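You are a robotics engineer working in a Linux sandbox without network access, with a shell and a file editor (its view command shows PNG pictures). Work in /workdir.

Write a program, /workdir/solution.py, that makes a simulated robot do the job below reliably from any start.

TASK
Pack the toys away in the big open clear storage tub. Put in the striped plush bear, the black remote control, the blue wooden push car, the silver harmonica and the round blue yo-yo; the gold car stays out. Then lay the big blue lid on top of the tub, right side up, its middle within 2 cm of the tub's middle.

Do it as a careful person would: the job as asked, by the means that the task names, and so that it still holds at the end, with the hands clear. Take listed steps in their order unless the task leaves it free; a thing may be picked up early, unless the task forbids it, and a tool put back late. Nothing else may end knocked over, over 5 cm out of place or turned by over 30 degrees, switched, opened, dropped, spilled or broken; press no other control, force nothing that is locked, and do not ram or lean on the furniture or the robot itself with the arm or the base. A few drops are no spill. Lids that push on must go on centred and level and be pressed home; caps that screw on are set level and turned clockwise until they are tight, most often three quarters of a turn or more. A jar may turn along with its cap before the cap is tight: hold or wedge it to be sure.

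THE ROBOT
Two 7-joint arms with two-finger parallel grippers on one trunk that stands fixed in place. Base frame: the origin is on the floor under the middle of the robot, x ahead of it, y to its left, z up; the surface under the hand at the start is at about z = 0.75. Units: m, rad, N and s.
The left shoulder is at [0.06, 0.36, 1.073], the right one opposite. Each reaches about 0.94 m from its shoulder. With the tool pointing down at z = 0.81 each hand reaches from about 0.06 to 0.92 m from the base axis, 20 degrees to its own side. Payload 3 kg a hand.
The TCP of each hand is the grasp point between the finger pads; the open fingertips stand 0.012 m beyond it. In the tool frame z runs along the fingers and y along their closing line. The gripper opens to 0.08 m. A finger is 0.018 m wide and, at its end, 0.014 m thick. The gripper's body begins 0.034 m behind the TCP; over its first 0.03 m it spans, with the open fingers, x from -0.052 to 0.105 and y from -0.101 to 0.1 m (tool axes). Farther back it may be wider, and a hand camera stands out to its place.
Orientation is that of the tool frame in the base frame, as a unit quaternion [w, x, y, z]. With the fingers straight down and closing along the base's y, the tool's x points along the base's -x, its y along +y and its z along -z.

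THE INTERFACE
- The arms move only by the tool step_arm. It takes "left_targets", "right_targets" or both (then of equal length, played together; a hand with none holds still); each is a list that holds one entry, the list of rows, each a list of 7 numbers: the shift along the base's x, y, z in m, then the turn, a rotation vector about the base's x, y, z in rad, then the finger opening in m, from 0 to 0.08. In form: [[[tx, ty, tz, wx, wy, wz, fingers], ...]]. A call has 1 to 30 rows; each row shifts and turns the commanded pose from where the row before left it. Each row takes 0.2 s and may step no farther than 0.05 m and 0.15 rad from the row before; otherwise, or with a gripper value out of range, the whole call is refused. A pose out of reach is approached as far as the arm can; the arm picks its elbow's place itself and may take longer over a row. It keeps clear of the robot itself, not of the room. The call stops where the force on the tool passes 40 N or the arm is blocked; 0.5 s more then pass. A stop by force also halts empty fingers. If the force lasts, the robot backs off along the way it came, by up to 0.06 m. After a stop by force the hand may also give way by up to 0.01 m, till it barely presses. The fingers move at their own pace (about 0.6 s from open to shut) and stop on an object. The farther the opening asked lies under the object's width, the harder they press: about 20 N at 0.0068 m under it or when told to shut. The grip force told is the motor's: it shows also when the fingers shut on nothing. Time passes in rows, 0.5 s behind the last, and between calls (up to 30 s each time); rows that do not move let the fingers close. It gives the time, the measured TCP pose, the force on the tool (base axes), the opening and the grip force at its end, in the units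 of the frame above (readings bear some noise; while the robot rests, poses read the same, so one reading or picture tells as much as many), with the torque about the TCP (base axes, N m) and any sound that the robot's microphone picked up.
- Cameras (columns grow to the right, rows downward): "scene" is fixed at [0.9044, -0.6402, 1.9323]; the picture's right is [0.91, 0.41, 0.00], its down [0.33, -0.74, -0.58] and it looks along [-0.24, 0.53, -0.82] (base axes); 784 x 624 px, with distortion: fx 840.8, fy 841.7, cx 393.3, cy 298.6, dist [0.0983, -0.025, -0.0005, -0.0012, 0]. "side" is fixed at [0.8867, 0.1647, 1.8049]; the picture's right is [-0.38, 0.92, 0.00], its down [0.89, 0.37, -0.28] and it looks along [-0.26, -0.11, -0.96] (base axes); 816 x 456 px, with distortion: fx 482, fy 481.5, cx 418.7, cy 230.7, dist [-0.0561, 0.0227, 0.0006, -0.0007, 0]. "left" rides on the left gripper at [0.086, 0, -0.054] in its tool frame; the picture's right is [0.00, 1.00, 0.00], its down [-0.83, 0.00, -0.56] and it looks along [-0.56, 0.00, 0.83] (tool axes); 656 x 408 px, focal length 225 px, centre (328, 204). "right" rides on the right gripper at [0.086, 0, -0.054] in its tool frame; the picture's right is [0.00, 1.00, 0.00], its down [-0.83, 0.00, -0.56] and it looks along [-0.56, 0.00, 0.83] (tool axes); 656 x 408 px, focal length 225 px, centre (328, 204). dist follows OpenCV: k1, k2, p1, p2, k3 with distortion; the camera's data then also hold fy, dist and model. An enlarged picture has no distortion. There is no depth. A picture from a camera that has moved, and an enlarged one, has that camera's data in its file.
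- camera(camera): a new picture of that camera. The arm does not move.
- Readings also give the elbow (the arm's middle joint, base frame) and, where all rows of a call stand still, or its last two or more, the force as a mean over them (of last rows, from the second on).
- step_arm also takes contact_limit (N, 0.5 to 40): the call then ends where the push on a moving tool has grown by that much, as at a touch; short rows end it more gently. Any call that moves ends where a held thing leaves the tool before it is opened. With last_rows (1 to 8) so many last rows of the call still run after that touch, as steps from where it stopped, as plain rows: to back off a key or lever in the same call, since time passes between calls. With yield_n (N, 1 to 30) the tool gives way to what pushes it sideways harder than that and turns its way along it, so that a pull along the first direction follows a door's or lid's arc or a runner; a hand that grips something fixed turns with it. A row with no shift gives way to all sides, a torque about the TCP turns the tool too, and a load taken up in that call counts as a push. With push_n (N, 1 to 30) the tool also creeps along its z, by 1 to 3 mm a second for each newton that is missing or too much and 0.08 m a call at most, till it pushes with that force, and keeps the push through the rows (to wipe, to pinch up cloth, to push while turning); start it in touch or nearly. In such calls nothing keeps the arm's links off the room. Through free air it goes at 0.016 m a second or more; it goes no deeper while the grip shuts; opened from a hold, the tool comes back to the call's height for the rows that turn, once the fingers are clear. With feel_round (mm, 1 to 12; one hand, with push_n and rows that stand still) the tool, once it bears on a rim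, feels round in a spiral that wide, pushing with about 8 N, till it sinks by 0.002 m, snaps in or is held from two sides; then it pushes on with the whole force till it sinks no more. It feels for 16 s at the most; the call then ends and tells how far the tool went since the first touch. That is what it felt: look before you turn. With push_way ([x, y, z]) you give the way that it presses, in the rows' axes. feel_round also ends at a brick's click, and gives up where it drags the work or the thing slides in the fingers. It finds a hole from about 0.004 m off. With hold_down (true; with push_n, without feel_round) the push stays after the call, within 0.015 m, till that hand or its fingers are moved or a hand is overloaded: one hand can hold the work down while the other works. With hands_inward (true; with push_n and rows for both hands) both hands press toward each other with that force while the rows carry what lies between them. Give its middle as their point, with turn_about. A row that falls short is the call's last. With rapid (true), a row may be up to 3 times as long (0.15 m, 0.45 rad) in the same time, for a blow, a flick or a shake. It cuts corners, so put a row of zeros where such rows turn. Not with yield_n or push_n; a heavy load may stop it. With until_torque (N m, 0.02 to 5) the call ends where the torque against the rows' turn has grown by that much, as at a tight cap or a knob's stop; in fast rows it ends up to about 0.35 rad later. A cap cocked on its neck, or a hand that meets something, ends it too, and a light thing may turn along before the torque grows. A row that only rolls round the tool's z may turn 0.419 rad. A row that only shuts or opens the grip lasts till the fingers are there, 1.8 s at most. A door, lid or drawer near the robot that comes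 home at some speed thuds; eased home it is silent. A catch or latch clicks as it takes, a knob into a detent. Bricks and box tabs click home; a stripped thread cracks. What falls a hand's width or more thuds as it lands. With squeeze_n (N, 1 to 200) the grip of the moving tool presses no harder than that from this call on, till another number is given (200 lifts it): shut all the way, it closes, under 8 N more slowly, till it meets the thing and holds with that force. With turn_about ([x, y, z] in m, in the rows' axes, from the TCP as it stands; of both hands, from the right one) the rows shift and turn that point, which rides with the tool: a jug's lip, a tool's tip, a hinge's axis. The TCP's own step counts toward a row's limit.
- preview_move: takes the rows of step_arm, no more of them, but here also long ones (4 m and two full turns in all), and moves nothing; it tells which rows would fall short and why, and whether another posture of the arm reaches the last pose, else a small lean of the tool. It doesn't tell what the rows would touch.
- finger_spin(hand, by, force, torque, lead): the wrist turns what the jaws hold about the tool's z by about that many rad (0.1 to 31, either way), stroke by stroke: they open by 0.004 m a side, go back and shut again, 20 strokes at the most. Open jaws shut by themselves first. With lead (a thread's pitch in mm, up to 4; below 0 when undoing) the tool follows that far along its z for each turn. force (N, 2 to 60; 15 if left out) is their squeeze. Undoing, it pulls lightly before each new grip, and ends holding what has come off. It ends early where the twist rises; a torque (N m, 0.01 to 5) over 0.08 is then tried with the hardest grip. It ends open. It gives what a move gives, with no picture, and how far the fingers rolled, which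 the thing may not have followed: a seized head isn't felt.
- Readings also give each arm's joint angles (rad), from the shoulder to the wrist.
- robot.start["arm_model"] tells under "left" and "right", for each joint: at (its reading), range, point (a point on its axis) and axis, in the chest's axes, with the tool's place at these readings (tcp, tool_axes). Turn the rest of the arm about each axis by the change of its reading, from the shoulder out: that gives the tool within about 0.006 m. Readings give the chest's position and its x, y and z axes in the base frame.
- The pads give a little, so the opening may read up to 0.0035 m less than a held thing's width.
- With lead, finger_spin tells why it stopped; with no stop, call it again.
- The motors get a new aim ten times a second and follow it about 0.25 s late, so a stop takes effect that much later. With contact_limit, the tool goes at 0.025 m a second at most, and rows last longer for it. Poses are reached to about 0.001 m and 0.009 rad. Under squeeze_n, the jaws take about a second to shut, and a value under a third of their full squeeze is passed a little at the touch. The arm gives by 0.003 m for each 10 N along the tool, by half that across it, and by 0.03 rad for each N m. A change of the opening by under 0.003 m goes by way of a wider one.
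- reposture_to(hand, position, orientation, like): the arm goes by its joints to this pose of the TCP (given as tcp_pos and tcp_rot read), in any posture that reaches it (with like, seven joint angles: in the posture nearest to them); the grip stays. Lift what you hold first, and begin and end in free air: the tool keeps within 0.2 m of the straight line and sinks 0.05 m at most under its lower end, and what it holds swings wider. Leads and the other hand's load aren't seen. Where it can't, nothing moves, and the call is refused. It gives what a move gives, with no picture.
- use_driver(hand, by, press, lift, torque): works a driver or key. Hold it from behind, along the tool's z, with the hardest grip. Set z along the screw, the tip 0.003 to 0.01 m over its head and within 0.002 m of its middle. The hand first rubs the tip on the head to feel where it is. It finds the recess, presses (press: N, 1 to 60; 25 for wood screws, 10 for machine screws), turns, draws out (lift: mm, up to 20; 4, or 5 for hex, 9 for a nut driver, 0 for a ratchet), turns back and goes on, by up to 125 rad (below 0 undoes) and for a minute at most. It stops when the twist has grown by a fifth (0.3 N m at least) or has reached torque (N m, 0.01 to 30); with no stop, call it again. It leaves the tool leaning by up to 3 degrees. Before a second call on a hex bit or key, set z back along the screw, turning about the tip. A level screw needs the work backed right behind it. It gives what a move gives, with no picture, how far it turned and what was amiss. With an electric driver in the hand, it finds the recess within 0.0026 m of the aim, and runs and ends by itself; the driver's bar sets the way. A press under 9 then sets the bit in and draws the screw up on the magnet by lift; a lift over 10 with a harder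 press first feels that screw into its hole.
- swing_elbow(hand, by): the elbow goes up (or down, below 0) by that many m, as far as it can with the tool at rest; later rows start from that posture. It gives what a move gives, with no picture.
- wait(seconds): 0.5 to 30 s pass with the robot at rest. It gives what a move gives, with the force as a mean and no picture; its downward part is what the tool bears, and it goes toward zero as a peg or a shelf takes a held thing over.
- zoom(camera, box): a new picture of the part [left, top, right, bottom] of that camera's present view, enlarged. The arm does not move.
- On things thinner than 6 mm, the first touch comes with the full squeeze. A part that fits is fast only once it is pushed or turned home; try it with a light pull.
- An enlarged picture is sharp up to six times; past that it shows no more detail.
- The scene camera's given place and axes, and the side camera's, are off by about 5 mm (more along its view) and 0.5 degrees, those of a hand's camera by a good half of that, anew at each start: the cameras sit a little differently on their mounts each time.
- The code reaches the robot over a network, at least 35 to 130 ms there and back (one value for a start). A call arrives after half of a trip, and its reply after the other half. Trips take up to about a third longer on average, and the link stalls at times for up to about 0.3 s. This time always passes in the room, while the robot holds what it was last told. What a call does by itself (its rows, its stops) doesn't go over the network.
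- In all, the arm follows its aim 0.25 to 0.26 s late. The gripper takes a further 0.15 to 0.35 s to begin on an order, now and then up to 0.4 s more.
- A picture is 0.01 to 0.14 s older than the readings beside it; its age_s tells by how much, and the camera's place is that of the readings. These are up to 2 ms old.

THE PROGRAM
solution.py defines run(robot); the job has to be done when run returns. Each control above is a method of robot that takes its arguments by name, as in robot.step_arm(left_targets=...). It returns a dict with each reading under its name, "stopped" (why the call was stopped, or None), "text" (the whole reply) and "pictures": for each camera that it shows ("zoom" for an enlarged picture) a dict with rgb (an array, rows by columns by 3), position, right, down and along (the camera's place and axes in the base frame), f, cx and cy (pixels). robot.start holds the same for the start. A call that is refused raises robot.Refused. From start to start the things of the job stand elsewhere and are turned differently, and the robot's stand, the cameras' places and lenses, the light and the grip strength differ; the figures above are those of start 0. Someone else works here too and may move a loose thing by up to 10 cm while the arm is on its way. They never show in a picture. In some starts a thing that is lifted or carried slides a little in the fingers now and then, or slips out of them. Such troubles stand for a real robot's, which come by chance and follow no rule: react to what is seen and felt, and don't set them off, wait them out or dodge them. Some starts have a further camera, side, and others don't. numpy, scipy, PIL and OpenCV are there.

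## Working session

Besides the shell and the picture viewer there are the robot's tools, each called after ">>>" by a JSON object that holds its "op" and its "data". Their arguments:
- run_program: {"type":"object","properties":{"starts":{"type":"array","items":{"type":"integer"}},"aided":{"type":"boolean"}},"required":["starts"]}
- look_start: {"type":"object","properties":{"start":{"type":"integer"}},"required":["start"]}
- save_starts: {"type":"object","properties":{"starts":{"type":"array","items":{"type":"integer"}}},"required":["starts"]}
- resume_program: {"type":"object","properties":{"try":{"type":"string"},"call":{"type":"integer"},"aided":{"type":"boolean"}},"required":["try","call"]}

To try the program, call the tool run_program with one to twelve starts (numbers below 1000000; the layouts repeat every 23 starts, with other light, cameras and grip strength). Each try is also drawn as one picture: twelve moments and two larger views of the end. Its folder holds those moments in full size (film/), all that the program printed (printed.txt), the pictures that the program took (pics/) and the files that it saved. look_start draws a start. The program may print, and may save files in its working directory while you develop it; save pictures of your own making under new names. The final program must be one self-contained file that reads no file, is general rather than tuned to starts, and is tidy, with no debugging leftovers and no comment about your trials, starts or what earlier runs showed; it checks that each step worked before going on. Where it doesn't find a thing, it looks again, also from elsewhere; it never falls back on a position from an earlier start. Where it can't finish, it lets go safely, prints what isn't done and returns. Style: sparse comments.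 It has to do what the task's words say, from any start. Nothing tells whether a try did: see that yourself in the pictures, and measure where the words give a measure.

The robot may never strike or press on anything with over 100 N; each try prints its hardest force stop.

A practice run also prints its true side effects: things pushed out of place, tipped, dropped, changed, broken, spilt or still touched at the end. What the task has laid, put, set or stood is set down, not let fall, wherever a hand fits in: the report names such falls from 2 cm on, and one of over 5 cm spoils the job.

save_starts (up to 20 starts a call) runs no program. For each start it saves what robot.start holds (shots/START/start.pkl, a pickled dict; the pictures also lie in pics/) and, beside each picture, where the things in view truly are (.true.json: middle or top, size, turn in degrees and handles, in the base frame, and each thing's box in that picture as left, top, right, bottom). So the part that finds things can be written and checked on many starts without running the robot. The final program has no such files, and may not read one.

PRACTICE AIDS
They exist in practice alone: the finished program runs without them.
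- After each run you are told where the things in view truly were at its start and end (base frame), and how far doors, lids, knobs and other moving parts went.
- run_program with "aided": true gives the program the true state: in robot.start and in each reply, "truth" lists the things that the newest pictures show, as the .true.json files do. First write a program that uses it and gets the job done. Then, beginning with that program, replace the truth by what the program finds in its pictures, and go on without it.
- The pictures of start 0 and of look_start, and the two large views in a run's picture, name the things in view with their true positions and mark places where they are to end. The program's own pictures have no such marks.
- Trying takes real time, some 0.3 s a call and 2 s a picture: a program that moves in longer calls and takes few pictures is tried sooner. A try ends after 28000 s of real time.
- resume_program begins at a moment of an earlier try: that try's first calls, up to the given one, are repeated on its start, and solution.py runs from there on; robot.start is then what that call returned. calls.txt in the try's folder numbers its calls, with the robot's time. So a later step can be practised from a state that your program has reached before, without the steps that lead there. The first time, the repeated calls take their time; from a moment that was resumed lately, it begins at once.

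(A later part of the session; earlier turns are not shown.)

```bash
cd /workdir; cat src/f_world.py src/g_job.py
```

```text
# ---------------------------------------------------------------- keeping track

# Camera places for the left hand, mirrored for the right: x, y, height, heading and slant.
TOURS = (((0.40, 0.24, 0.36, 0, 12), (0.58, 0.36, 0.30, -75, 26), (0.62, 0.20, 0.32, -5, 32), (0.56, 0.44, 0.36, 0, 20)),
         ((0.66, 0.34, 0.32, 0, 24), (0.52, 0.17, 0.36, -15, 14), (0.34, 0.30, 0.34, -40, 14), (0.42, 0.50, 0.38, 15, 14)))
FOUND, SEEN = 0.52, 0.4


def vantage(side, point, aside):
    """A pose for looking down on a point, as steeply as the reach allows."""
    out = point[:2] - SHOULDER[side][:2]
    heading = np.arctan2(out[1], out[0])
    for slant in np.arange(8, 60, 4) * DEG:
        place = apply(shift(*point) @ turn(z=heading), (-0.31 * np.tan(slant - 8 * DEG), aside, 0))
        tool = looking_from(*place[:2], 0.31, heading, slant)
        if reachable(side, tool, 0.02):
            break
    return tool


def drift(a, b):
    """The farthest that any point of a thing lies apart between two sightings."""
    if a.shape is not b.shape:
        return np.inf
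    return np.linalg.norm(apply(a.pose, a.shape.hull) - apply(b.pose, a.shape.hull), axis=1).max()


class World:
    """What is known of the things, and the looks that keep it up to date."""

    def __init__(self, robot, arms):
        self.robot, self.arms = robot, arms
        self.mounts = {}
        self.tub = self.clutter = None
        self.things, self.lost = {}, {}
        self.vacated = []
        self.inspection = None

    def lose(self, item, point):
        self.things.pop(item, None)
        self.lost[item] = point

    def put(self, item, thing):
        self.lost.pop(item, None)
        self.things[item] = thing

    def in_tub(self, point, margin=0.0):
        return squircle_norm(self.tub, point[..., :2]) < TUB_WALL + margin

    def packed(self, but=None):
        return {item: thing for item, thing in self.things.items()
                if item in TOYS and item is not but and self.in_tub(thing.middle)}

    def obstacles(self, but):
        relief = self.clutter.with_tub(self.tub)
        for item, thing in self.things.items():
            if item is not but:
                relief = relief.with_thing(thing)
        return relief

    def surround(self, item):
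        others = [thing for other, thing in self.things.items() if other is not item and other is not LID]
        if item is LID or item in self.packed():
            return Surround(others)
        return Surround(others + [Sighting(TUB, self.tub)], self.clutter)

    def shoot(self, side):
        picture = self.robot.camera(camera=side)["pictures"][side]
        return View(picture, self.arms.width(side), self.mounts.get(side, np.eye(4)))

    def look_over(self, point):
        side = "left" if point[1] > 0 else "right"
        views = []
        for aside in (-0.06, 0.06):
            self.arms.reach(side, vantage(side, point, aside))
            views.append(self.shoot(side))
        return views

    def survey(self):
        """Look over the whole table, and again from elsewhere, until all is found."""
        for number, tour in enumerate(TOURS * 2):
            views = {side: [] for side in SIDES}
            for x, y, height, heading, slant in tour:
                self.arms.travel({side: looking_from(x, s * y, height, s * heading * DEG, slant * DEG)
                                  for side, s in SIDES.items()})
                for side in SIDES:
                    views[side].append(self.shoot(side))
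            both = views["left"] + views["right"]
            if not self.find_tub(both):
                continue
            for side in SIDES.keys() - self.mounts.keys():
                self.mounts[side] = fit_tub(views[side], self.tub, calibrate=True)[1]
            self.find_tub(both)
            if number > 1:
                self.clutter = None
            for item in (LID, BEAR, CAR, YOYO, REMOTE, HARMONICA):
                if item not in self.things:
                    self.find(item, both)
            if len(self.things) > len(TOYS):
                self.clutter = self.clutter or map_clutter(both, [*self.things.values(), Sighting(TUB, self.tub)])
                return
        missing = ["tub"] if self.tub is None else [item.name for item in (*TOYS, LID) if item not in self.things]
        raise GiveUp("these are not to be seen: " + ", ".join(missing))

    def move_tub(self, tub):
        if self.tub is not None:
            tub = on_table(*tub[:2, 3], yaw_of(self.tub) + wrap(yaw_of(tub) - yaw_of(self.tub), np.pi / 2))
            for thing in self.packed().values():
                thing.pose = tub @ np.linalg.inv(self.tub) @ thing.pose
        self.tub = tub

    def track_tub(self, views, hiders=()):
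        """Tells whether the tub is still seen about where it was."""
        tub, _, share = fit_tub(views, self.tub, [*hiders, *self.packed().values()])
        seen = share > 0.7 or share > 0.4 and gap(tub, self.tub) < 0.006
        if seen:
            self.move_tub(tub)
        return seen

    def find_tub(self, views):
        if self.tub is not None and self.track_tub(views):
            return True
        fits = [fit_tub(views, guess) for guess in guess_tub(views)]
        tub, _, share = max(fits, key=lambda fit: fit[2], default=(None, None, 0))
        if share > 0.55:
            self.move_tub(tub)
        return share > 0.55

    def find(self, item, views):
        """Search these views for a thing outside the tub."""
        surround = self.surround(item)
        allowed = (PLAN[..., 0] > 0.2) & (np.abs(PLAN[..., 1]) < 0.7)
        if item is not LID:
            taken = self.clutter or Relief()
            for thing in surround.things:
                taken = taken if thing.shape is TUB else taken.with_thing(thing)
            allowed &= (taken.at(PLAN) == 0) & ~self.in_tub(PLAN, 0.008)
        for other, place in () if self.clutter else self.vacated:
            allowed &= (other is not item) | (np.linalg.norm(PLAN - place[:2], axis=2) > 0.03)
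        rests = (0.0, 0.05, LID_SEAT) if item is LID and item in self.lost else (0.0,)
        thing = find_thing(views, item, surround, allowed, rests)
        if thing and thing.score > FOUND:
            self.put(item, thing)
        return item in self.things

    def recheck(self, item, side):
        """The thing as this hand sees it now, near where it was."""
        thing = self.things[item]
        matcher = Matcher([self.shoot(side)], thing, self.surround(item))
        close = self.arms.aim[side][2, 3] < thing.top + 0.03
        return matcher.scored(matcher.fit(thing, FLAT) if close or thing.tilt > DEG else matcher.fit_any(item, thing))

    def inspect(self):
        """Measure the tub and what lies in it or on it."""
        views = self.look_over(self.tub[:3, 3])
        if LID in self.things and self.in_tub(self.things[LID].middle):
            matcher = Matcher(views, self.things[LID])
            lid = matcher.scored(matcher.fit(self.things[LID], LOOSE))
            return self.put(LID, lid) if lid.score > FOUND else self.lose(LID, lid.middle)
        if not self.find_tub(views):
            return self.survey()
        if self.inspection:
            for view, earlier in zip(views, self.inspection[0]):
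                # Steel has the colour of the tub's floor, so there it shows only as a change.
                new = novelty(view, earlier, self.tub @ np.linalg.inv(self.inspection[1]))
                view.paints.update({colour: view.paints[colour] * new for colour in ("steel", "steel flank")})
        for toy in TOYS[::-1]:
            if toy in self.packed() or toy in self.lost and self.in_tub(self.lost[toy], 0.1):
                self.find_inside(toy, views)
        if HARMONICA in self.things and HARMONICA not in self.packed():
            self.inspection = views, self.tub

    def find_inside(self, toy, views):
        surround = Surround(list(self.packed(toy).values()))
        fits = []
        if toy in self.things:
            matcher = Matcher(views, self.things[toy], surround)
            if matcher.whole < 0.6:
                return
            fits.append(matcher.scored(matcher.fit(self.things[toy], LOOSE)))
        if not fits or fits[0].score < FOUND:
            fits.append(find_thing(views, toy, surround, self.in_tub(PLAN), (TUB_FLOOR, 0.04)))
        best = max(filter(None, fits), key=lambda fit: fit.score, default=None)
        if best and best.score > SEEN:
            self.put(toy, best)

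    def refresh(self):
        """Look for what was lost round where it was last, then in the tub, then everywhere."""
        if self.tub is None:
            self.survey()
        for item, point in list(self.lost.items()):
            self.find(item, self.look_over(point))
        self.inspect()
        if self.lost:
            self.vacated += self.lost.items()
            self.survey()


# ---------------------------------------------------------------- the job

class Job:
    def __init__(self, robot):
        self.arms = Arms(robot)
        self.world = World(robot, self.arms)
        self.grasp = None
        self.tried = []
        self.tries, self.draws, self.repacks = Counter(), Counter(), Counter()
        self.unsighted = set()

    def undone(self):
        """The toys that are not in the tub below its rim, and the lid unless it lies level and centred on top."""
        world = self.world
        done = [toy for toy, thing in world.packed().items() if thing.top < TABLE + TUB_HEIGHT - 0.004 or self.repacks[toy] > 1]
        lid = world.things.get(LID)
        if lid and np.linalg.norm(lid.pose[:3, 3] - world.tub[:3, 3] - LID_SEAT * UP) < 0.012 and lid.tilt < 6 * DEG:
            done.append(LID)
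        return [item for item in (*TOYS, LID) if item not in done]

    def work(self):
        """Pack the toys in their order, leaving one for later only if it resists, then lay the lid on."""
        trouble = "it does not come right"
        for _ in range(45):
            try:
                self.world.refresh()
                undone = self.undone()
                if not undone:
                    return
                item = min(undone, key=lambda item: (item is LID, self.tries[item] // 6))
                self.tries[item] += 1
                if self.tries[item] > 11:
                    break
                self.cover() if item is LID else self.pack(item)
            except Halt as halt:
                trouble = str(halt)
                self.recover()
        raise GiveUp(trouble)

    def recover(self):
        """Set down what is still held where it was taken from, and lift the hand."""
        if not self.grasp:
            return
        arms, side, home = self.arms, self.grasp.side, self.grasp.tool
        with suppress(Halt):
            arms.park(OTHER[side])
            if arms.holds(side) and gap(arms.aim[side], home) > 0.012:
                arms.go(side, *arms.route(side, shift(z=0.06) @ home), stride=0.02)
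        if arms.holds(side):
            arms.feel(side, at_height(arms.aim[side], home[2, 3]))
        self.let_go(self.grasp.opening)

    def let_go(self, opening):
        arms, side, self.grasp = self.arms, self.grasp.side, None
        arms.set_fingers(side, opening)
        here = arms.aim[side]
        arms.follow({side: [at_height(here, max(here[2, 3] + 0.03, TABLE + 0.15))]}, 0.015)

    def take(self, item, grasp):
        """Lower the hand round the thing, watching that it stays put, and grip it. Gives the grasp as made."""
        arms, world, side = self.arms, self.world, grasp.side
        self.tried.append(grasp.tool)
        for confirmed in (False, True):
            arms.reach(side, shift(z=0.1) @ grasp.tool)
            thing, seen = world.things[item], world.recheck(item, side)
            if seen.score < SEEN or gap(seen.pose, thing.pose) > 0.015:
                world.lose(item, thing.middle)
                raise Halt(f"the {item.name} is not where it was")
            world.things[item] = seen
            if drift(thing, seen) > 0.02:
                raise Halt(f"the {item.name} lies otherwise")
            grasp = self.grasp = replace(grasp, tool=seen.pose @ np.linalg.inv(thing.pose) @ grasp.tool)
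            arms.opening[side] = grasp.opening
            arms.go(side, shift(z=0.06) @ grasp.tool)
            if arms.feel(side, grasp.tool, 3.5) > 0.007:
                world.lose(item, seen.middle)
                raise Halt(f"the fingers do not get round the {item.name}")
            if confirmed:
                break
            late = world.recheck(item, side)
            if late.score > 0.35 and drift(seen, late) < 0.014:
                break
            self.let_go(grasp.opening)
        arms.set_fingers(side, 0.0, 200 if grasp.grip.firm else 10)
        world.lose(item, seen.middle)
        if not -(0.05 if item.soft else 0.009) < arms.width(side) - grasp.grip.width < 0.007:
            raise Halt(f"the {item.name} is not gripped")
        return grasp

    def pack(self, toy):
        world = self.world
        thing = world.things[toy]
        self.repacks[toy] += toy in world.packed()
        others = world.obstacles(toy)
        options = grasps(toy, thing, others, self.tried)
        plan = plan_stow(toy, thing, options, Packer(world.tub, world.packed(toy)))
        draw = None
        if not plan or self.draws[toy] < 2 and (plan[0].cost > 3 or plan[1].cost > 0.045 or plan[1].fall > 0.018):
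            draw = plan_draw(thing, options, others, world.tub)
        if draw and (not plan or np.linalg.norm(draw[1]) > 0.015):
            self.draw(toy, self.take(toy, draw[0]), *draw[1:])
        elif plan:
            self.stow(toy, thing.shape, self.take(toy, plan[0]), plan[1])
        else:
            world.lose(toy, thing.middle)
            raise Halt(f"there is no way to grip the {toy.name}")

    def carry(self, item, *waypoints, stride):
        """Move what is held, noting where it is in case it slips."""
        side = self.grasp.side
        try:
            self.arms.go(side, *waypoints, stride=stride)
        finally:
            self.world.lose(item, (self.arms.pose(side) @ self.grasp.held)[:3, 3])

    def draw(self, toy, grasp, move, lift):
        """Shift the toy to where it can be gripped better."""
        goal = shift(*move) @ grasp.tool
        self.carry(toy, shift(z=lift) @ grasp.tool, at_height(goal, grasp.tool[2, 3] + lift), stride=0.012)
        self.arms.feel(grasp.side, shift(z=-0.002) @ goal)
        self.let_go(grasp.opening)
        self.draws[toy] += 1

    def stow(self, toy, shape, grasp, stow):
        arms, world, side = self.arms, self.world, grasp.side
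        high = TABLE + 0.14 + grasp.grip.z
        self.carry(toy, at_height(grasp.tool, high), at_height(stow.tool, high), stride=0.03)
        for margin in (0.0, 0.004, 0.008):
            held = Sighting(shape, arms.pose(side) @ grasp.held)
            if not world.track_tub([world.shoot(side)], [held]) and toy not in self.unsighted:
                self.unsighted.add(toy)
                raise Halt("the tub is not where it was")
            stow = Packer(world.tub, world.packed(), margin).best(toy, shape, grasp)
            if not stow:
                break
            self.carry(toy, at_height(stow.tool, high - 0.01), stride=0.02)
            left = arms.feel(side, shift(z=-0.001) @ stow.tool)
            if not arms.holds(side):
                raise Halt(f"the {toy.name} slipped")
            if left < 0.009 + 2 * margin:
                self.let_go(release_opening(toy, grasp.grip))
                world.put(toy, Sighting(shape, stow.rest))
                return
            self.carry(toy, at_height(arms.aim[side], high), stride=0.02)
        raise Halt(f"there is no room for the {toy.name}")

    def cover(self):
        arms, world = self.arms, self.world
        grasp, seat = plan_lid(world.things[LID].pose, world.tub, world.obstacles(LID), self.tried)
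        grasp = self.take(LID, grasp)
        side, other = grasp.side, OTHER[grasp.side]
        over = world.tub @ seat @ np.linalg.inv(grasp.held)
        self.carry(LID, at_height(grasp.tool, TRAVEL), at_height(over, TRAVEL), stride=0.02)
        x, y = world.tub[:2, 3] + (-0.03, 0.29 * SIDES[other])
        arms.travel({other: looking_from(x, y, 0.33, SIDES[side] * 80 * DEG, 52 * DEG)})
        # The lid sags from the fingers; the other hand's camera shows how to level it.
        held = grasp.held
        for above in (0.07, 0.02, -0.003):
            view, tool = world.shoot(other), arms.pose(side)
            lid = fit_held_lid(view, tool, held)
            if lid.score < SEEN:
                raise Halt("the lid is not in the hand")
            if not world.track_tub([view], [lid]) and above > 0.05 and LID not in self.unsighted:
                self.unsighted.add(LID)
                raise Halt("the tub is not where it was")
            held = np.linalg.inv(tool) @ lid.pose
            goal = shift(z=above) @ world.tub @ seat @ np.linalg.inv(held)
            if above > 0:
                self.carry(LID, goal, stride=0.009)
        if arms.feel(side, goal, 3) > 0.018:
            raise Halt("the lid does not go down on the tub")
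        self.let_go(0.03)
        world.put(LID, Sighting(LID_SHAPE, world.tub @ seat))
        world.track_tub([world.shoot(other)], [world.things[LID]])


def run(robot):
    job = Job(robot)
    try:
        job.work()
    except (GiveUp, robot.Refused) as trouble:
        job.recover()
        print(f"Stopped, because {trouble}. Not in place:", ", ".join(item.name for item in job.undone()))
    for side in SIDES:
        with suppress(Halt):
            job.arms.park(side)
```

```bash
cd /workdir; cat src/d_see.py
```

```text
# ---------------------------------------------------------------- cameras

LENS = np.array([0.086, 0.0, -0.054])
LENS_TILT = 34.2 * DEG

# Name, weight, mean and spread of log(R/G), log(B/G) and log brightness against the lit table.
SHADES = (("wood", 6, (0.32, -1.15, -0.3), (0.045, 0.2, 0.45)),
          ("wood", 2, (0.28, -0.75, -0.3), (0.04, 0.15, 0.4)),
          ("sheen", 0.5, (0.22, -0.46, -0.1), (0.035, 0.08, 0.35)),
          ("grey", 1.5, (-0.07, 0.03, 0.3), (0.05, 0.055, 0.35)),
          ("azure", 1, (-0.98, 0.44, -0.25), (0.24, 0.055, 0.4)),
          ("blue", 1, (-0.4, 0.49, -0.5), (0.12, 0.09, 0.45)),
          ("tan", 1, (0.11, -0.25, 0.1), (0.04, 0.06, 0.42)),
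          ("black", 1, (-0.08, 0.08, -1.4), (0.1, 0.11, 0.42)),
          ("dull", 0.5, (0.15, -0.18, -1.0), (0.09, 0.12, 0.45)),
          ("brown", 1, (0.32, -0.26, -0.55), (0.06, 0.07, 0.42)),
          ("orange", 0.3, (0.88, -0.35, -0.6), (0.16, 0.15, 0.6)),
          ("olive", 1, (0.0, -0.47, 0.1), (0.04, 0.1, 0.55)))

# How well each shade speaks for the colour of a part.
PAINTS = {"wood": {"wood": 1, "sheen": 1},
          "azure": {"azure": 1, "blue": 0.8},
          "blue": {"blue": 1, "azure": 0.2, "black": 0.3},
          "tan": {"tan": 1, "dull": 0.7, "sheen": 0.4, "brown": 0.4},
          "black": {"black": 1, "dull": 0.5, "grey": 0.42, "orange": 0.3},
          "black flank": {"black": 1, "dull": 0.85, "brown": 0.8, "orange": 0.5, "sheen": 0.45, "wood": 0.3},
          "orange": {"orange": 1, "brown": 0.4, "dull": 0.3, "black": 0.3, "wood": 0.3},
          "steel": {"grey": 1, "dull": 0.85, "tan": 0.6, "brown": 0.65, "black": 0.55, "sheen": 0.2},
          "steel flank": {"grey": 0.9, "dull": 0.9, "tan": 0.6, "brown": 0.85, "black": 0.7, "sheen": 0.45, "wood": 0.3},
          "fur": {"brown": 1, "tan": 0.9, "dull": 0.7, "grey": 0.2, "sheen": 0.2},
          "white": {"grey": 1, "tan": 0.5, "olive": 0.3, "dull": 0.3},
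          "wool": {"olive": 1, "orange": 0.7, "dull": 0.5, "tan": 0.3}}


def looking_from(x, y, height, heading, slant):
    """The tool pose that puts its camera at this place, slanted from the vertical toward the heading."""
    attitude = turn(z=heading) @ turn(y=LENS_TILT - slant) @ DOWN
    return shift(x, y, TABLE + height) @ attitude @ shift(*-LENS)


def blur(image, sigma):
    return cv2.GaussianBlur(image.astype(np.float32), (0, 0), sigma)


def fill_hull(canvas, pixels, value):
    hull = cv2.convexHull(np.rint(np.clip(pixels, -4000, 4000) * 16).astype(np.int32))
    cv2.fillConvexPoly(canvas, hull, value, cv2.LINE_8, 4)


class View:
    """A picture from a hand's camera; mount is how that camera sits off its given place."""

    def __init__(self, picture, opening, mount):
        self.rgb, self.opening, self.f = picture["rgb"], opening, picture["f"]
        self.centre = np.array([picture["cx"], picture["cy"]]) - 0.5
        self.given = shift(*picture["position"])
        self.given[:3, :3] = np.column_stack([picture[axis] for axis in ("right", "down", "along")])
        self.remount(mount)

    def remount(self, mount):
        self.pose = self.given @ mount
        self.inverse, self.grounds = np.linalg.inv(self.pose), {}
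        tool = self.given @ np.linalg.inv(shift(*LENS) @ turn(y=-LENS_TILT) @ turn(z=np.pi / 2))
        self.clear = np.ones(self.rgb.shape[:2], np.float32)
        self.clear[368:] = 0
        for s in (-1, 1):
            slices = [box_skin((0, s * (self.opening + inner + outer) / 2, z), (0.011, (outer - inner) / 2 + 0.001, 0), 1)
                      for z, inner, outer in FINGER + ((-0.04, 0.008, 0.028),)]
            for pair in zip(slices, slices[1:]):
                fill_hull(self.clear, self.project(apply(tool, np.vstack(pair))), 0)

    def depth(self, points):
        return np.maximum(points @ self.inverse[2, :3] + self.inverse[2, 3], 0.005)

    def project(self, points, inverse=None):
        local = apply(self.inverse if inverse is None else inverse, points)
        return self.f * local[..., :2] / np.maximum(local[..., 2:], 0.005) + self.centre

    def ground(self, height):
        """Where each pixel's ray comes down to this height over the table."""
        if height not in self.grounds:
            columns, rows = np.meshgrid(*((np.arange(n) - c) / self.f for n, c in zip(self.clear.shape[::-1], self.centre)))
            rays = np.dstack([columns, rows, np.ones_like(rows)]) @ self.pose[:3, :3].T
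            reach = (self.pose[2, 3] - TABLE - height) / np.maximum(-rays[..., 2:], 0.05)
            self.grounds[height] = (self.pose[:2, 3] + reach * rays[..., :2]).astype(np.float32)
        return self.grounds[height]

    @cached_property
    def paleness(self):
        return np.log(blur(self.rgb.min(2), 0.6) + 25)

    @cached_property
    def paints(self):
        """For each colour, how likely each pixel is to show it."""
        red, green, blue = cv2.split(np.log(blur(self.rgb, 0.8) + 4))
        table = (blue - green < -0.7) & (np.abs(red - green - 0.37) < 0.25)
        warmth, light = 0.0, 4.3
        if table.mean() > 0.03:
            warmth, light = float(np.median((red - green)[table])) - 0.32, float(np.percentile(green[table], 85))
        features = red - green - warmth, blue - green + 0.7 * warmth, green - (light + 4.3) / 2
        odds = {"other": 1.0}
        for name, weight, means, spreads in SHADES:
            off = sum(np.square((feature - mean) / spread) for feature, mean, spread in zip(features, means, spreads))
            odds[name] = odds.get(name, 0) + weight / float(np.prod(spreads)) / np.square(np.square(np.square(1 + off / 13)))
        total = sum(odds.values())
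        return {colour: sum(share * odds[name] for name, share in shades.items()) / total
                for colour, shades in PAINTS.items()}


def sample(image, pixels):
    return cv2.remap(image, np.clip(pixels, -9, 9999).astype(np.float32), None, cv2.INTER_LINEAR)


@dataclass
class Surround:
    """What may hide a thing or be taken for it."""
    things: tuple = ()
    clutter: Relief = None

    def mask(self, view, target=None):
        """The pixels free of the fingers, the tub, the clutter and the things nearer than the target point."""
        clear = view.clear.copy()
        eye = view.pose[:3, 3]
        for thing in self.things:
            points = apply(thing.pose, thing.shape.hull)
            points = points[view.depth(points) > 0.01]
            nearer = target is None or np.linalg.norm(thing.middle - eye) < np.linalg.norm(target - eye)
            if len(points) > 2 and (nearer or thing.shape is TUB):
                fill_hull(clear, view.project(points), 0)
        for height in (0.001, 0.025) if self.clutter else ():
            clear[self.clutter.at(view.ground(height)) > height] = 0
        return clear


# ---------------------------------------------------------------- finding the tub

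STEP = 0.004
PLAN = np.stack(np.meshgrid(np.arange(0.14, 1.1, STEP), np.arange(-0.8, 0.8, STEP), indexing="ij"), -1)
TUB_RINGS = np.array([squircle(half, z, 72) for half, z in ((0.1202, 0.1075), (0.0951, 0.0013), (0.0636, 0.0023))])


def from_above(view, height):
    """For each cell of the plan, at this height, its pixel in the view."""
    return view.project(np.dstack([PLAN, np.full(PLAN.shape[:2], TABLE + height)]))


def stamp(outlines, yaw, reach, filled):
    """Outlines drawn at the plan's scale, as a filter kernel."""
    half = int(reach / STEP) + 1
    kernel = np.zeros((2 * half + 1,) * 2, np.uint8)
    for outline in outlines:
        cells = apply(turn(z=yaw), outline)[:, 1::-1] / STEP + half
        if filled:
            fill_hull(kernel, cells, 255)
        else:
            cv2.polylines(kernel, [np.rint(cells * 16).astype(np.int32)], True, 255, 1, cv2.LINE_AA, 4)
    return kernel.astype(np.float32) / 255


def spread(image, kernel):
    return cv2.filter2D(image, -1, kernel, borderType=cv2.BORDER_CONSTANT)


def peaks(votes, yaws, count, apart):
    """The poses on the table with the most votes, not too near each other."""
    best, which = votes.max(0), votes.argmax(0)
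    for _ in range(count):
        i, j = np.unravel_index(best.argmax(), best.shape)
        if best[i, j] > 0:
            yield on_table(*PLAN[i, j], yaws[which[i, j]])
        cv2.circle(best, (int(j), int(i)), int(apart / STEP), 0, -1)


def guess_tub(views):
    """Places where pale lines match the tub's rim and the rings on its floor."""
    yaws = np.arange(0, 90, 9) * DEG
    votes = 0
    for ring in TUB_RINGS:
        total = seen = 0
        for view in views:
            pixels = from_above(view, ring[0, 2])
            lines = np.minimum(cv2.morphologyEx(sample(view.paleness, pixels), cv2.MORPH_TOPHAT, disc(2)) / 0.15, 1)
            clear = cv2.erode(sample(view.clear, pixels), disc(4))
            total += (lines - blur(lines, 3)) * clear
            seen += clear
        layer = blur(total / (seen + 0.5), 0.6)
        votes += np.array([spread(layer, stamp([ring], yaw, 0.15, False)) for yaw in yaws])
    return peaks(votes, yaws, 3, 0.02)


def ring_marks(view, clear, tub, reach):
    """Points of the tub's rings, where a pale line was found near each, and the lines' normals.

    Last comes, for each visible point, whether a line was found and whether it is on the rim.
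    """
    pixels = view.project(apply(tub, TUB_RINGS))
    normals = (np.roll(pixels, 1, 1) - np.roll(pixels, -1, 1)).reshape(-1, 2)[:, ::-1] * (1, -1)
    normals /= np.linalg.norm(normals, axis=1, keepdims=True) + 1e-9
    points, pixels = TUB_RINGS.reshape(-1, 3), pixels.reshape(-1, 2)
    across = np.arange(-0.02, 0.0201, 0.0005)
    stride = normals * (view.f / view.depth(apply(tub, points)))[:, None]
    lines = pixels[:, None] + across[:, None] * stride[:, None]
    ridge = -gaussian_filter1d(sample(view.paleness, lines).astype(float), 4, order=2, truncate=6) * 16
    best = np.where(np.abs(across) <= reach, ridge * (1 - 0.5 * (across / reach) ** 2), -1).argmax(1)
    before, peak, after = (ridge[np.arange(len(best)), best + k] for k in (-1, 0, 1))
    visible = sample(clear, lines)[:, np.abs(across) < reach + 0.005].min(1) > 0.99
    found = visible & (peak > 0.02) & (np.abs(across[best]) < reach - 0.0006) & (2 * peak > before + after)
    offset = across[best] + 0.0005 * np.clip((after - before) / (2 * (2 * peak - before - after) + 1e-9), -2, 2)
    return points[found], (pixels + offset[:, None] * stride)[found], normals[found], np.c_[found, points[:, 2] > 0.1][visible]


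def fit_tub(views, tub, hiders=(), calibrate=False):
    """Refine the tub's pose, and with calibrate the mount of the one camera; also gives the share of lines found."""
    masks = [Surround(hiders).mask(view) for view in views]
    slack = np.array([0.01, 0.01, 0.1] + ([0.003] * 3 + [0.3 * DEG] * 3) * calibrate)
    state = np.zeros(len(slack))

    def poses(state):
        x, y, yaw, *off = state * slack
        return shift(x, y) @ tub @ turn(z=yaw), shift(*off[:3]) @ turn(*off[3:])

    def errors(state):
        pose, mount = poses(state)
        misses = [((view.project(apply(pose, points), np.linalg.inv(view.given @ mount) if calibrate else None)
                    - pixels) * normals).sum(1) for view, (points, pixels, normals, _) in zip(views, marks)]
        return np.concatenate(misses + [0.3 * state] * 4)

    for reach in (0.01, 0.007, 0.004, 0.003):
        marks = [ring_marks(view, mask, poses(state)[0], reach) for view, mask in zip(views, masks)]
        state = least_squares(errors, state, loss="cauchy", f_scale=200 * reach).x
        for view in views if calibrate else ():
            view.remount(poses(state)[1])
    found, rim = np.vstack([mark[3] for mark in marks]).T
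    return *poses(state), max(found[rim].sum() / (rim.sum() + 4), found.sum() / (len(found) + 8))


# ---------------------------------------------------------------- finding toys and lid

def back_to_front(shape, eye):
    main = shape.parts[0]

    def nearness(part):
        if part is main or part.colour in GLOSSY.values():
            return (0 if part is main else -2), 0
        gaps = np.r_[part.low - main.high, main.low - part.high]
        facing = np.r_[eye - main.high, main.low - eye][gaps.argmax()]
        return np.sign(facing), -np.linalg.norm((part.low + part.high) / 2 - eye)

    return sorted(shape.parts, key=nearness)


class Patch:
    """The part of a view round a thing, on which its shape is drawn and compared."""

    def __init__(self, view, thing, surround):
        self.view = view
        pixels = view.project(apply(thing.pose, thing.shape.hull))
        size = np.array(view.clear.shape[::-1])
        low, high = np.clip(pixels.min(0), 0, size), np.clip(pixels.max(0), 0, size)
        margin = min(70, 4 + 0.03 * view.f / view.depth(thing.middle))
        self.corner, end = (np.clip(edge, 0, size).astype(int) for edge in (low - margin, high + margin))
        self.box = np.s_[self.corner[1]:end[1], self.corner[0]:end[0]]
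        detail = 400 if thing.shape is LID_SHAPE else 140
        self.size = np.ceil((end - self.corner) * min(1, detail / np.sqrt(np.prod(end - self.corner)))).astype(int)
        self.scale = self.size / (end - self.corner)
        mask = surround.mask(view, thing.middle)
        rim = np.vstack([apply(shift(*step) @ thing.pose, thing.shape.hull) for step in product((-0.006, 0.006), repeat=2)])
        self.whole = sample(mask, view.project(rim)[None]).mean()
        self.clear = self.cut(mask)
        self.colours = sorted({part.colour for part in thing.shape.parts})
        self.maps = [self.cut(view.paints[colour]) for colour in self.colours]
        self.evidence = [(2 * share - 1) * self.clear for share in self.maps]
        self.area = self.clear[self.draw(thing.shape.parts, thing.pose) > 0].sum() * (view.depth(thing.middle) > 0.03)

    def cut(self, image):
        return cv2.resize(image[self.box], self.size.tolist(), interpolation=cv2.INTER_AREA)

    def draw(self, parts, pose):
        canvas = np.zeros(self.clear.shape, np.uint8)
        inverse = self.view.inverse @ pose
        for part in parts:
            pixels = (self.view.project(part.hull, inverse) - self.corner + 0.5) * self.scale - 0.5
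            pixels -= 0.45 * np.sign(pixels - pixels.mean(0))
            fill_hull(canvas, pixels, 1 + self.colours.index(part.colour))
        return canvas

    def order(self, thing):
        return back_to_front(thing.shape, apply(np.linalg.inv(thing.pose), self.view.pose[:3, 3]))

    def support(self, parts, pose):
        canvas = self.draw(parts, pose)
        return sum(float(evidence[canvas == k].sum()) for k, evidence in enumerate(self.evidence, 1))

    def tally(self, thing):
        """Matching and visible pixels within the thing's outline, then the same for a band round it."""
        canvas = self.draw(self.order(thing), thing.pose)
        width = max(2, 0.1 * np.sqrt(np.count_nonzero(canvas)))
        band = (cv2.dilate(canvas, disc(width + 1)) > 0) & (cv2.dilate(canvas, disc(1)) == 0)
        inside = sum((share * self.clear)[canvas == k].sum() for k, share in enumerate(self.maps, 1))
        shown = np.bincount(canvas.ravel(), minlength=len(self.maps) + 1)[1:] + 1
        outside = np.average(self.maps, 0, shown) * self.clear
        return np.array([inside, self.clear[canvas > 0].sum(), outside[band].sum(), self.clear[band].sum()])


def climb(score, free, steps):
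    state = np.zeros(len(free))
    best = score(state)
    for step in steps:
        for _ in range(8):
            start = state
            for move in np.eye(len(free))[free] * step:
                for trial in (state + move, state - move):
                    if (value := score(trial)) > best:
                        state, best = trial, value
                        break
            if state is start:
                break
            if (value := score(2 * state - start)) > best:
                state, best = 2 * state - start, value
    return state, best


STEPS = (0.006, 0.003, 0.0015, 0.0007)
FLAT = (0.1, 0.1, 0, 0, 0, 0.1)
LOOSE = (0.03, 0.03, 0.02, 0.012, 0.012, 0.03)


class Matcher:
    """Fits shapes to the views round one place."""

    def __init__(self, views, thing, surround=Surround()):
        patches = sorted((Patch(view, thing, surround) for view in views), key=lambda patch: -patch.area * patch.whole)
        self.patches = [patch for patch in patches[:3] if patch.area > 60]
        self.area = sum(patch.area for patch in self.patches) + 100
        self.whole = max((patch.whole for patch in self.patches if patch.area > self.area / 6), default=0)

    def fit(self, thing, slack, frame=None, steps=STEPS):
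        """Slack is how freely it shifts along and turns about the frame's axes; turns count 0.05 m to the radian."""
        frame = shift(*thing.middle) @ turn(z=yaw_of(thing.pose)) if frame is None else frame
        local, slack = np.linalg.inv(frame) @ thing.pose, np.array(slack)
        lever = 0.15 if thing.shape is LID_SHAPE else 0.05
        orders = [patch.order(thing) for patch in self.patches]

        def pose_at(state):
            return frame @ shift(*state[:3]) @ turn(*state[3:] / lever) @ local

        def score(state):
            pose = pose_at(state)
            support = sum(patch.support(parts, pose) for patch, parts in zip(self.patches, orders))
            return support / self.area - 0.02 * np.sum(np.square(state / (slack + 1e-9)))

        state, best = climb(score, slack > 0, steps)
        return Sighting(thing.shape, pose_at(state), best)

    def fit_any(self, item, thing):
        """The best fit over all ways in which the thing may lie level there."""
        level = shift(*thing.middle[:2], thing.bottom) @ turn(z=yaw_of(thing.pose))
        fits = []
        for shape in item.shapes:
            for angle in range(0, shape.period or 1, 60 if thing.shape.round else 180):
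                fit = self.fit(Sighting(shape, level @ turn(z=angle * DEG)), FLAT, steps=STEPS[:3])
                fits.append((fit.score + 0.03 * (shape is item.shapes[0]), fit))
        return self.fit(max(fits, key=lambda fit: fit[0])[1], FLAT, steps=STEPS[2:])

    def scored(self, thing):
        """The score is near 1 where the thing's colours fill its outline and end there."""
        inside, area, outside, band = sum((patch.tally(thing) for patch in self.patches), np.array([0, 30, 0, 30]))
        return replace(thing, score=inside / area - outside / band)


def guess_thing(views, shape, surround, allowed, rest):
    """Places where the colours, seen from above, match the shape's outline."""
    height = rest + 0.6 * shape.height
    colours = {part.colour for part in shape.parts} - {"orange", *GLOSSY.values()}
    layers, seen = dict.fromkeys(colours, 0), 0.05
    for view in views:
        pixels = from_above(view, height)
        eye = view.pose[:3, 3]
        steep = 1 / (1 + np.square(PLAN - eye[:2]).sum(2) / (eye[2] - TABLE) ** 2).astype(np.float32)
        weight = sample(surround.mask(view, eye), pixels) * steep
        seen = seen + weight
        for colour in colours:
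            layers[colour] = layers[colour] + sample(view.paints[colour], pixels) * weight
    reach = np.linalg.norm(shape.hull[:, :2], axis=1).max() + 0.02
    yaws = np.arange(0, shape.period or 1, 15) * DEG
    votes = []
    for yaw in yaws:
        whole = stamp([shape.hull], yaw, reach, True)
        ring = cv2.dilate(whole, disc(4)) - cv2.dilate(whole, disc(2))
        kernels = {colour: stamp([part.hull for part in shape.parts if part.colour == colour], yaw, reach, True)
                   for colour in colours}
        votes.append(sum(spread(layers[colour] / seen, kernel / kernel.sum() - ring / ring.sum()) * np.sqrt(kernel.sum())
                         for colour, kernel in kernels.items()))
    return [Sighting(shape, shift(z=rest) @ pose) for pose in peaks(np.array(votes) * allowed, yaws, 4, 0.03)]


def find_thing(views, item, surround, allowed, rests):
    """The best match for a thing that lies about level at one of these heights."""
    found = []
    for shape, rest in product(item.shapes, rests):
        for guess in guess_thing(views, shape, surround, allowed, rest):
            matcher = Matcher(views, guess, surround)
            fit = matcher.scored(matcher.fit(guess, FLAT, steps=STEPS[:3]))
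            found.append((fit.score * min(1, matcher.whole + 0.15) + 0.1 * (shape is item.shapes[0]), fit))
    if not found:
        return None
    best = max(found, key=lambda fit: fit[0])[1]
    matcher = Matcher(views, best, surround)
    best = matcher.fit_any(item, best)
    loose = best
    for _ in range(3):
        loose = matcher.fit(loose, LOOSE)
    if loose.score > best.score + 0.06 and loose.middle[2] > TABLE + rests[0] + loose.shape.middle[2] + 0.005:
        best = loose
    return replace(best, score=matcher.scored(best).score * min(1, matcher.whole + 0.25))


def fit_held_lid(view, tool, held):
    """The lid hangs from the fingers, so it can only pivot about them and slip a little."""
    lid = Sighting(LID_SHAPE, tool @ held)
    for _ in range(2):
        matcher = Matcher([view], lid)
        lid = matcher.fit(lid, (0.01, 0.005, 0.003, 0.1, 0.03, 0.02), tool @ shift(z=0.008))
    return matcher.scored(lid)


def novelty(view, earlier, move):
    """Where a view differs from an earlier one from about the same place, with the scene moved so since."""
    ground = np.dstack([view.ground(0.03), np.full(view.clear.shape, TABLE + 0.03)])
    now, then = (np.log(blur(each.rgb, 1) + 15) for each in (view, earlier))
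    then = sample(then, earlier.project(apply(np.linalg.inv(move), ground)))
    then += np.median(now - then)
    change = np.maximum(now - cv2.dilate(then, disc(1)), cv2.erode(then, disc(1)) - now).max(2)
    return cv2.morphologyEx(np.clip(change / 0.12, 0, 1), cv2.MORPH_CLOSE, disc(3))


def map_clutter(views, things):
    """All else that covers the table, taken to be the higher the broader it is, and the wall behind."""
    seen = bare = np.zeros(PLAN.shape[:2], bool)
    for view in views:
        pixels = from_above(view, 0)
        clear = cv2.erode(sample(Surround(things).mask(view), pixels), disc(2)) > 0.99
        seen, bare = seen | clear, bare | clear & (sample(view.paints["wood"], pixels) > 0.88)
    count, labels, sizes, _ = cv2.connectedComponentsWithStats((seen & ~bare).astype(np.uint8), connectivity=4)
    covered = (labels > 0) & (sizes[labels, cv2.CC_STAT_AREA] > 40)
    covered = cv2.dilate(cv2.morphologyEx(covered.astype(np.uint8), cv2.MORPH_CLOSE, disc(3)), disc(1))
    z = covered * np.minimum(0.07, 0.02 + 1.5 * STEP * cv2.distanceTransform(covered, cv2.DIST_L2, 3))
    table = PLAN[cv2.morphologyEx(bare.astype(np.uint8), cv2.MORPH_OPEN, disc(3)) > 0]
    z[PLAN[..., 0] > table[np.abs(table[:, 1]) < 0.5, 0].max(initial=0.9)] = 0.4
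    to_plan = np.c_[np.eye(2) * CELL, (CORNER - PLAN[0, 0])[::-1]] / STEP
    flags = cv2.INTER_NEAREST | cv2.WARP_INVERSE_MAP
    return Relief(cv2.warpAffine(z.astype(np.float32), to_plan, GRID.shape[1::-1], flags=flags, borderMode=cv2.BORDER_REPLICATE))
```

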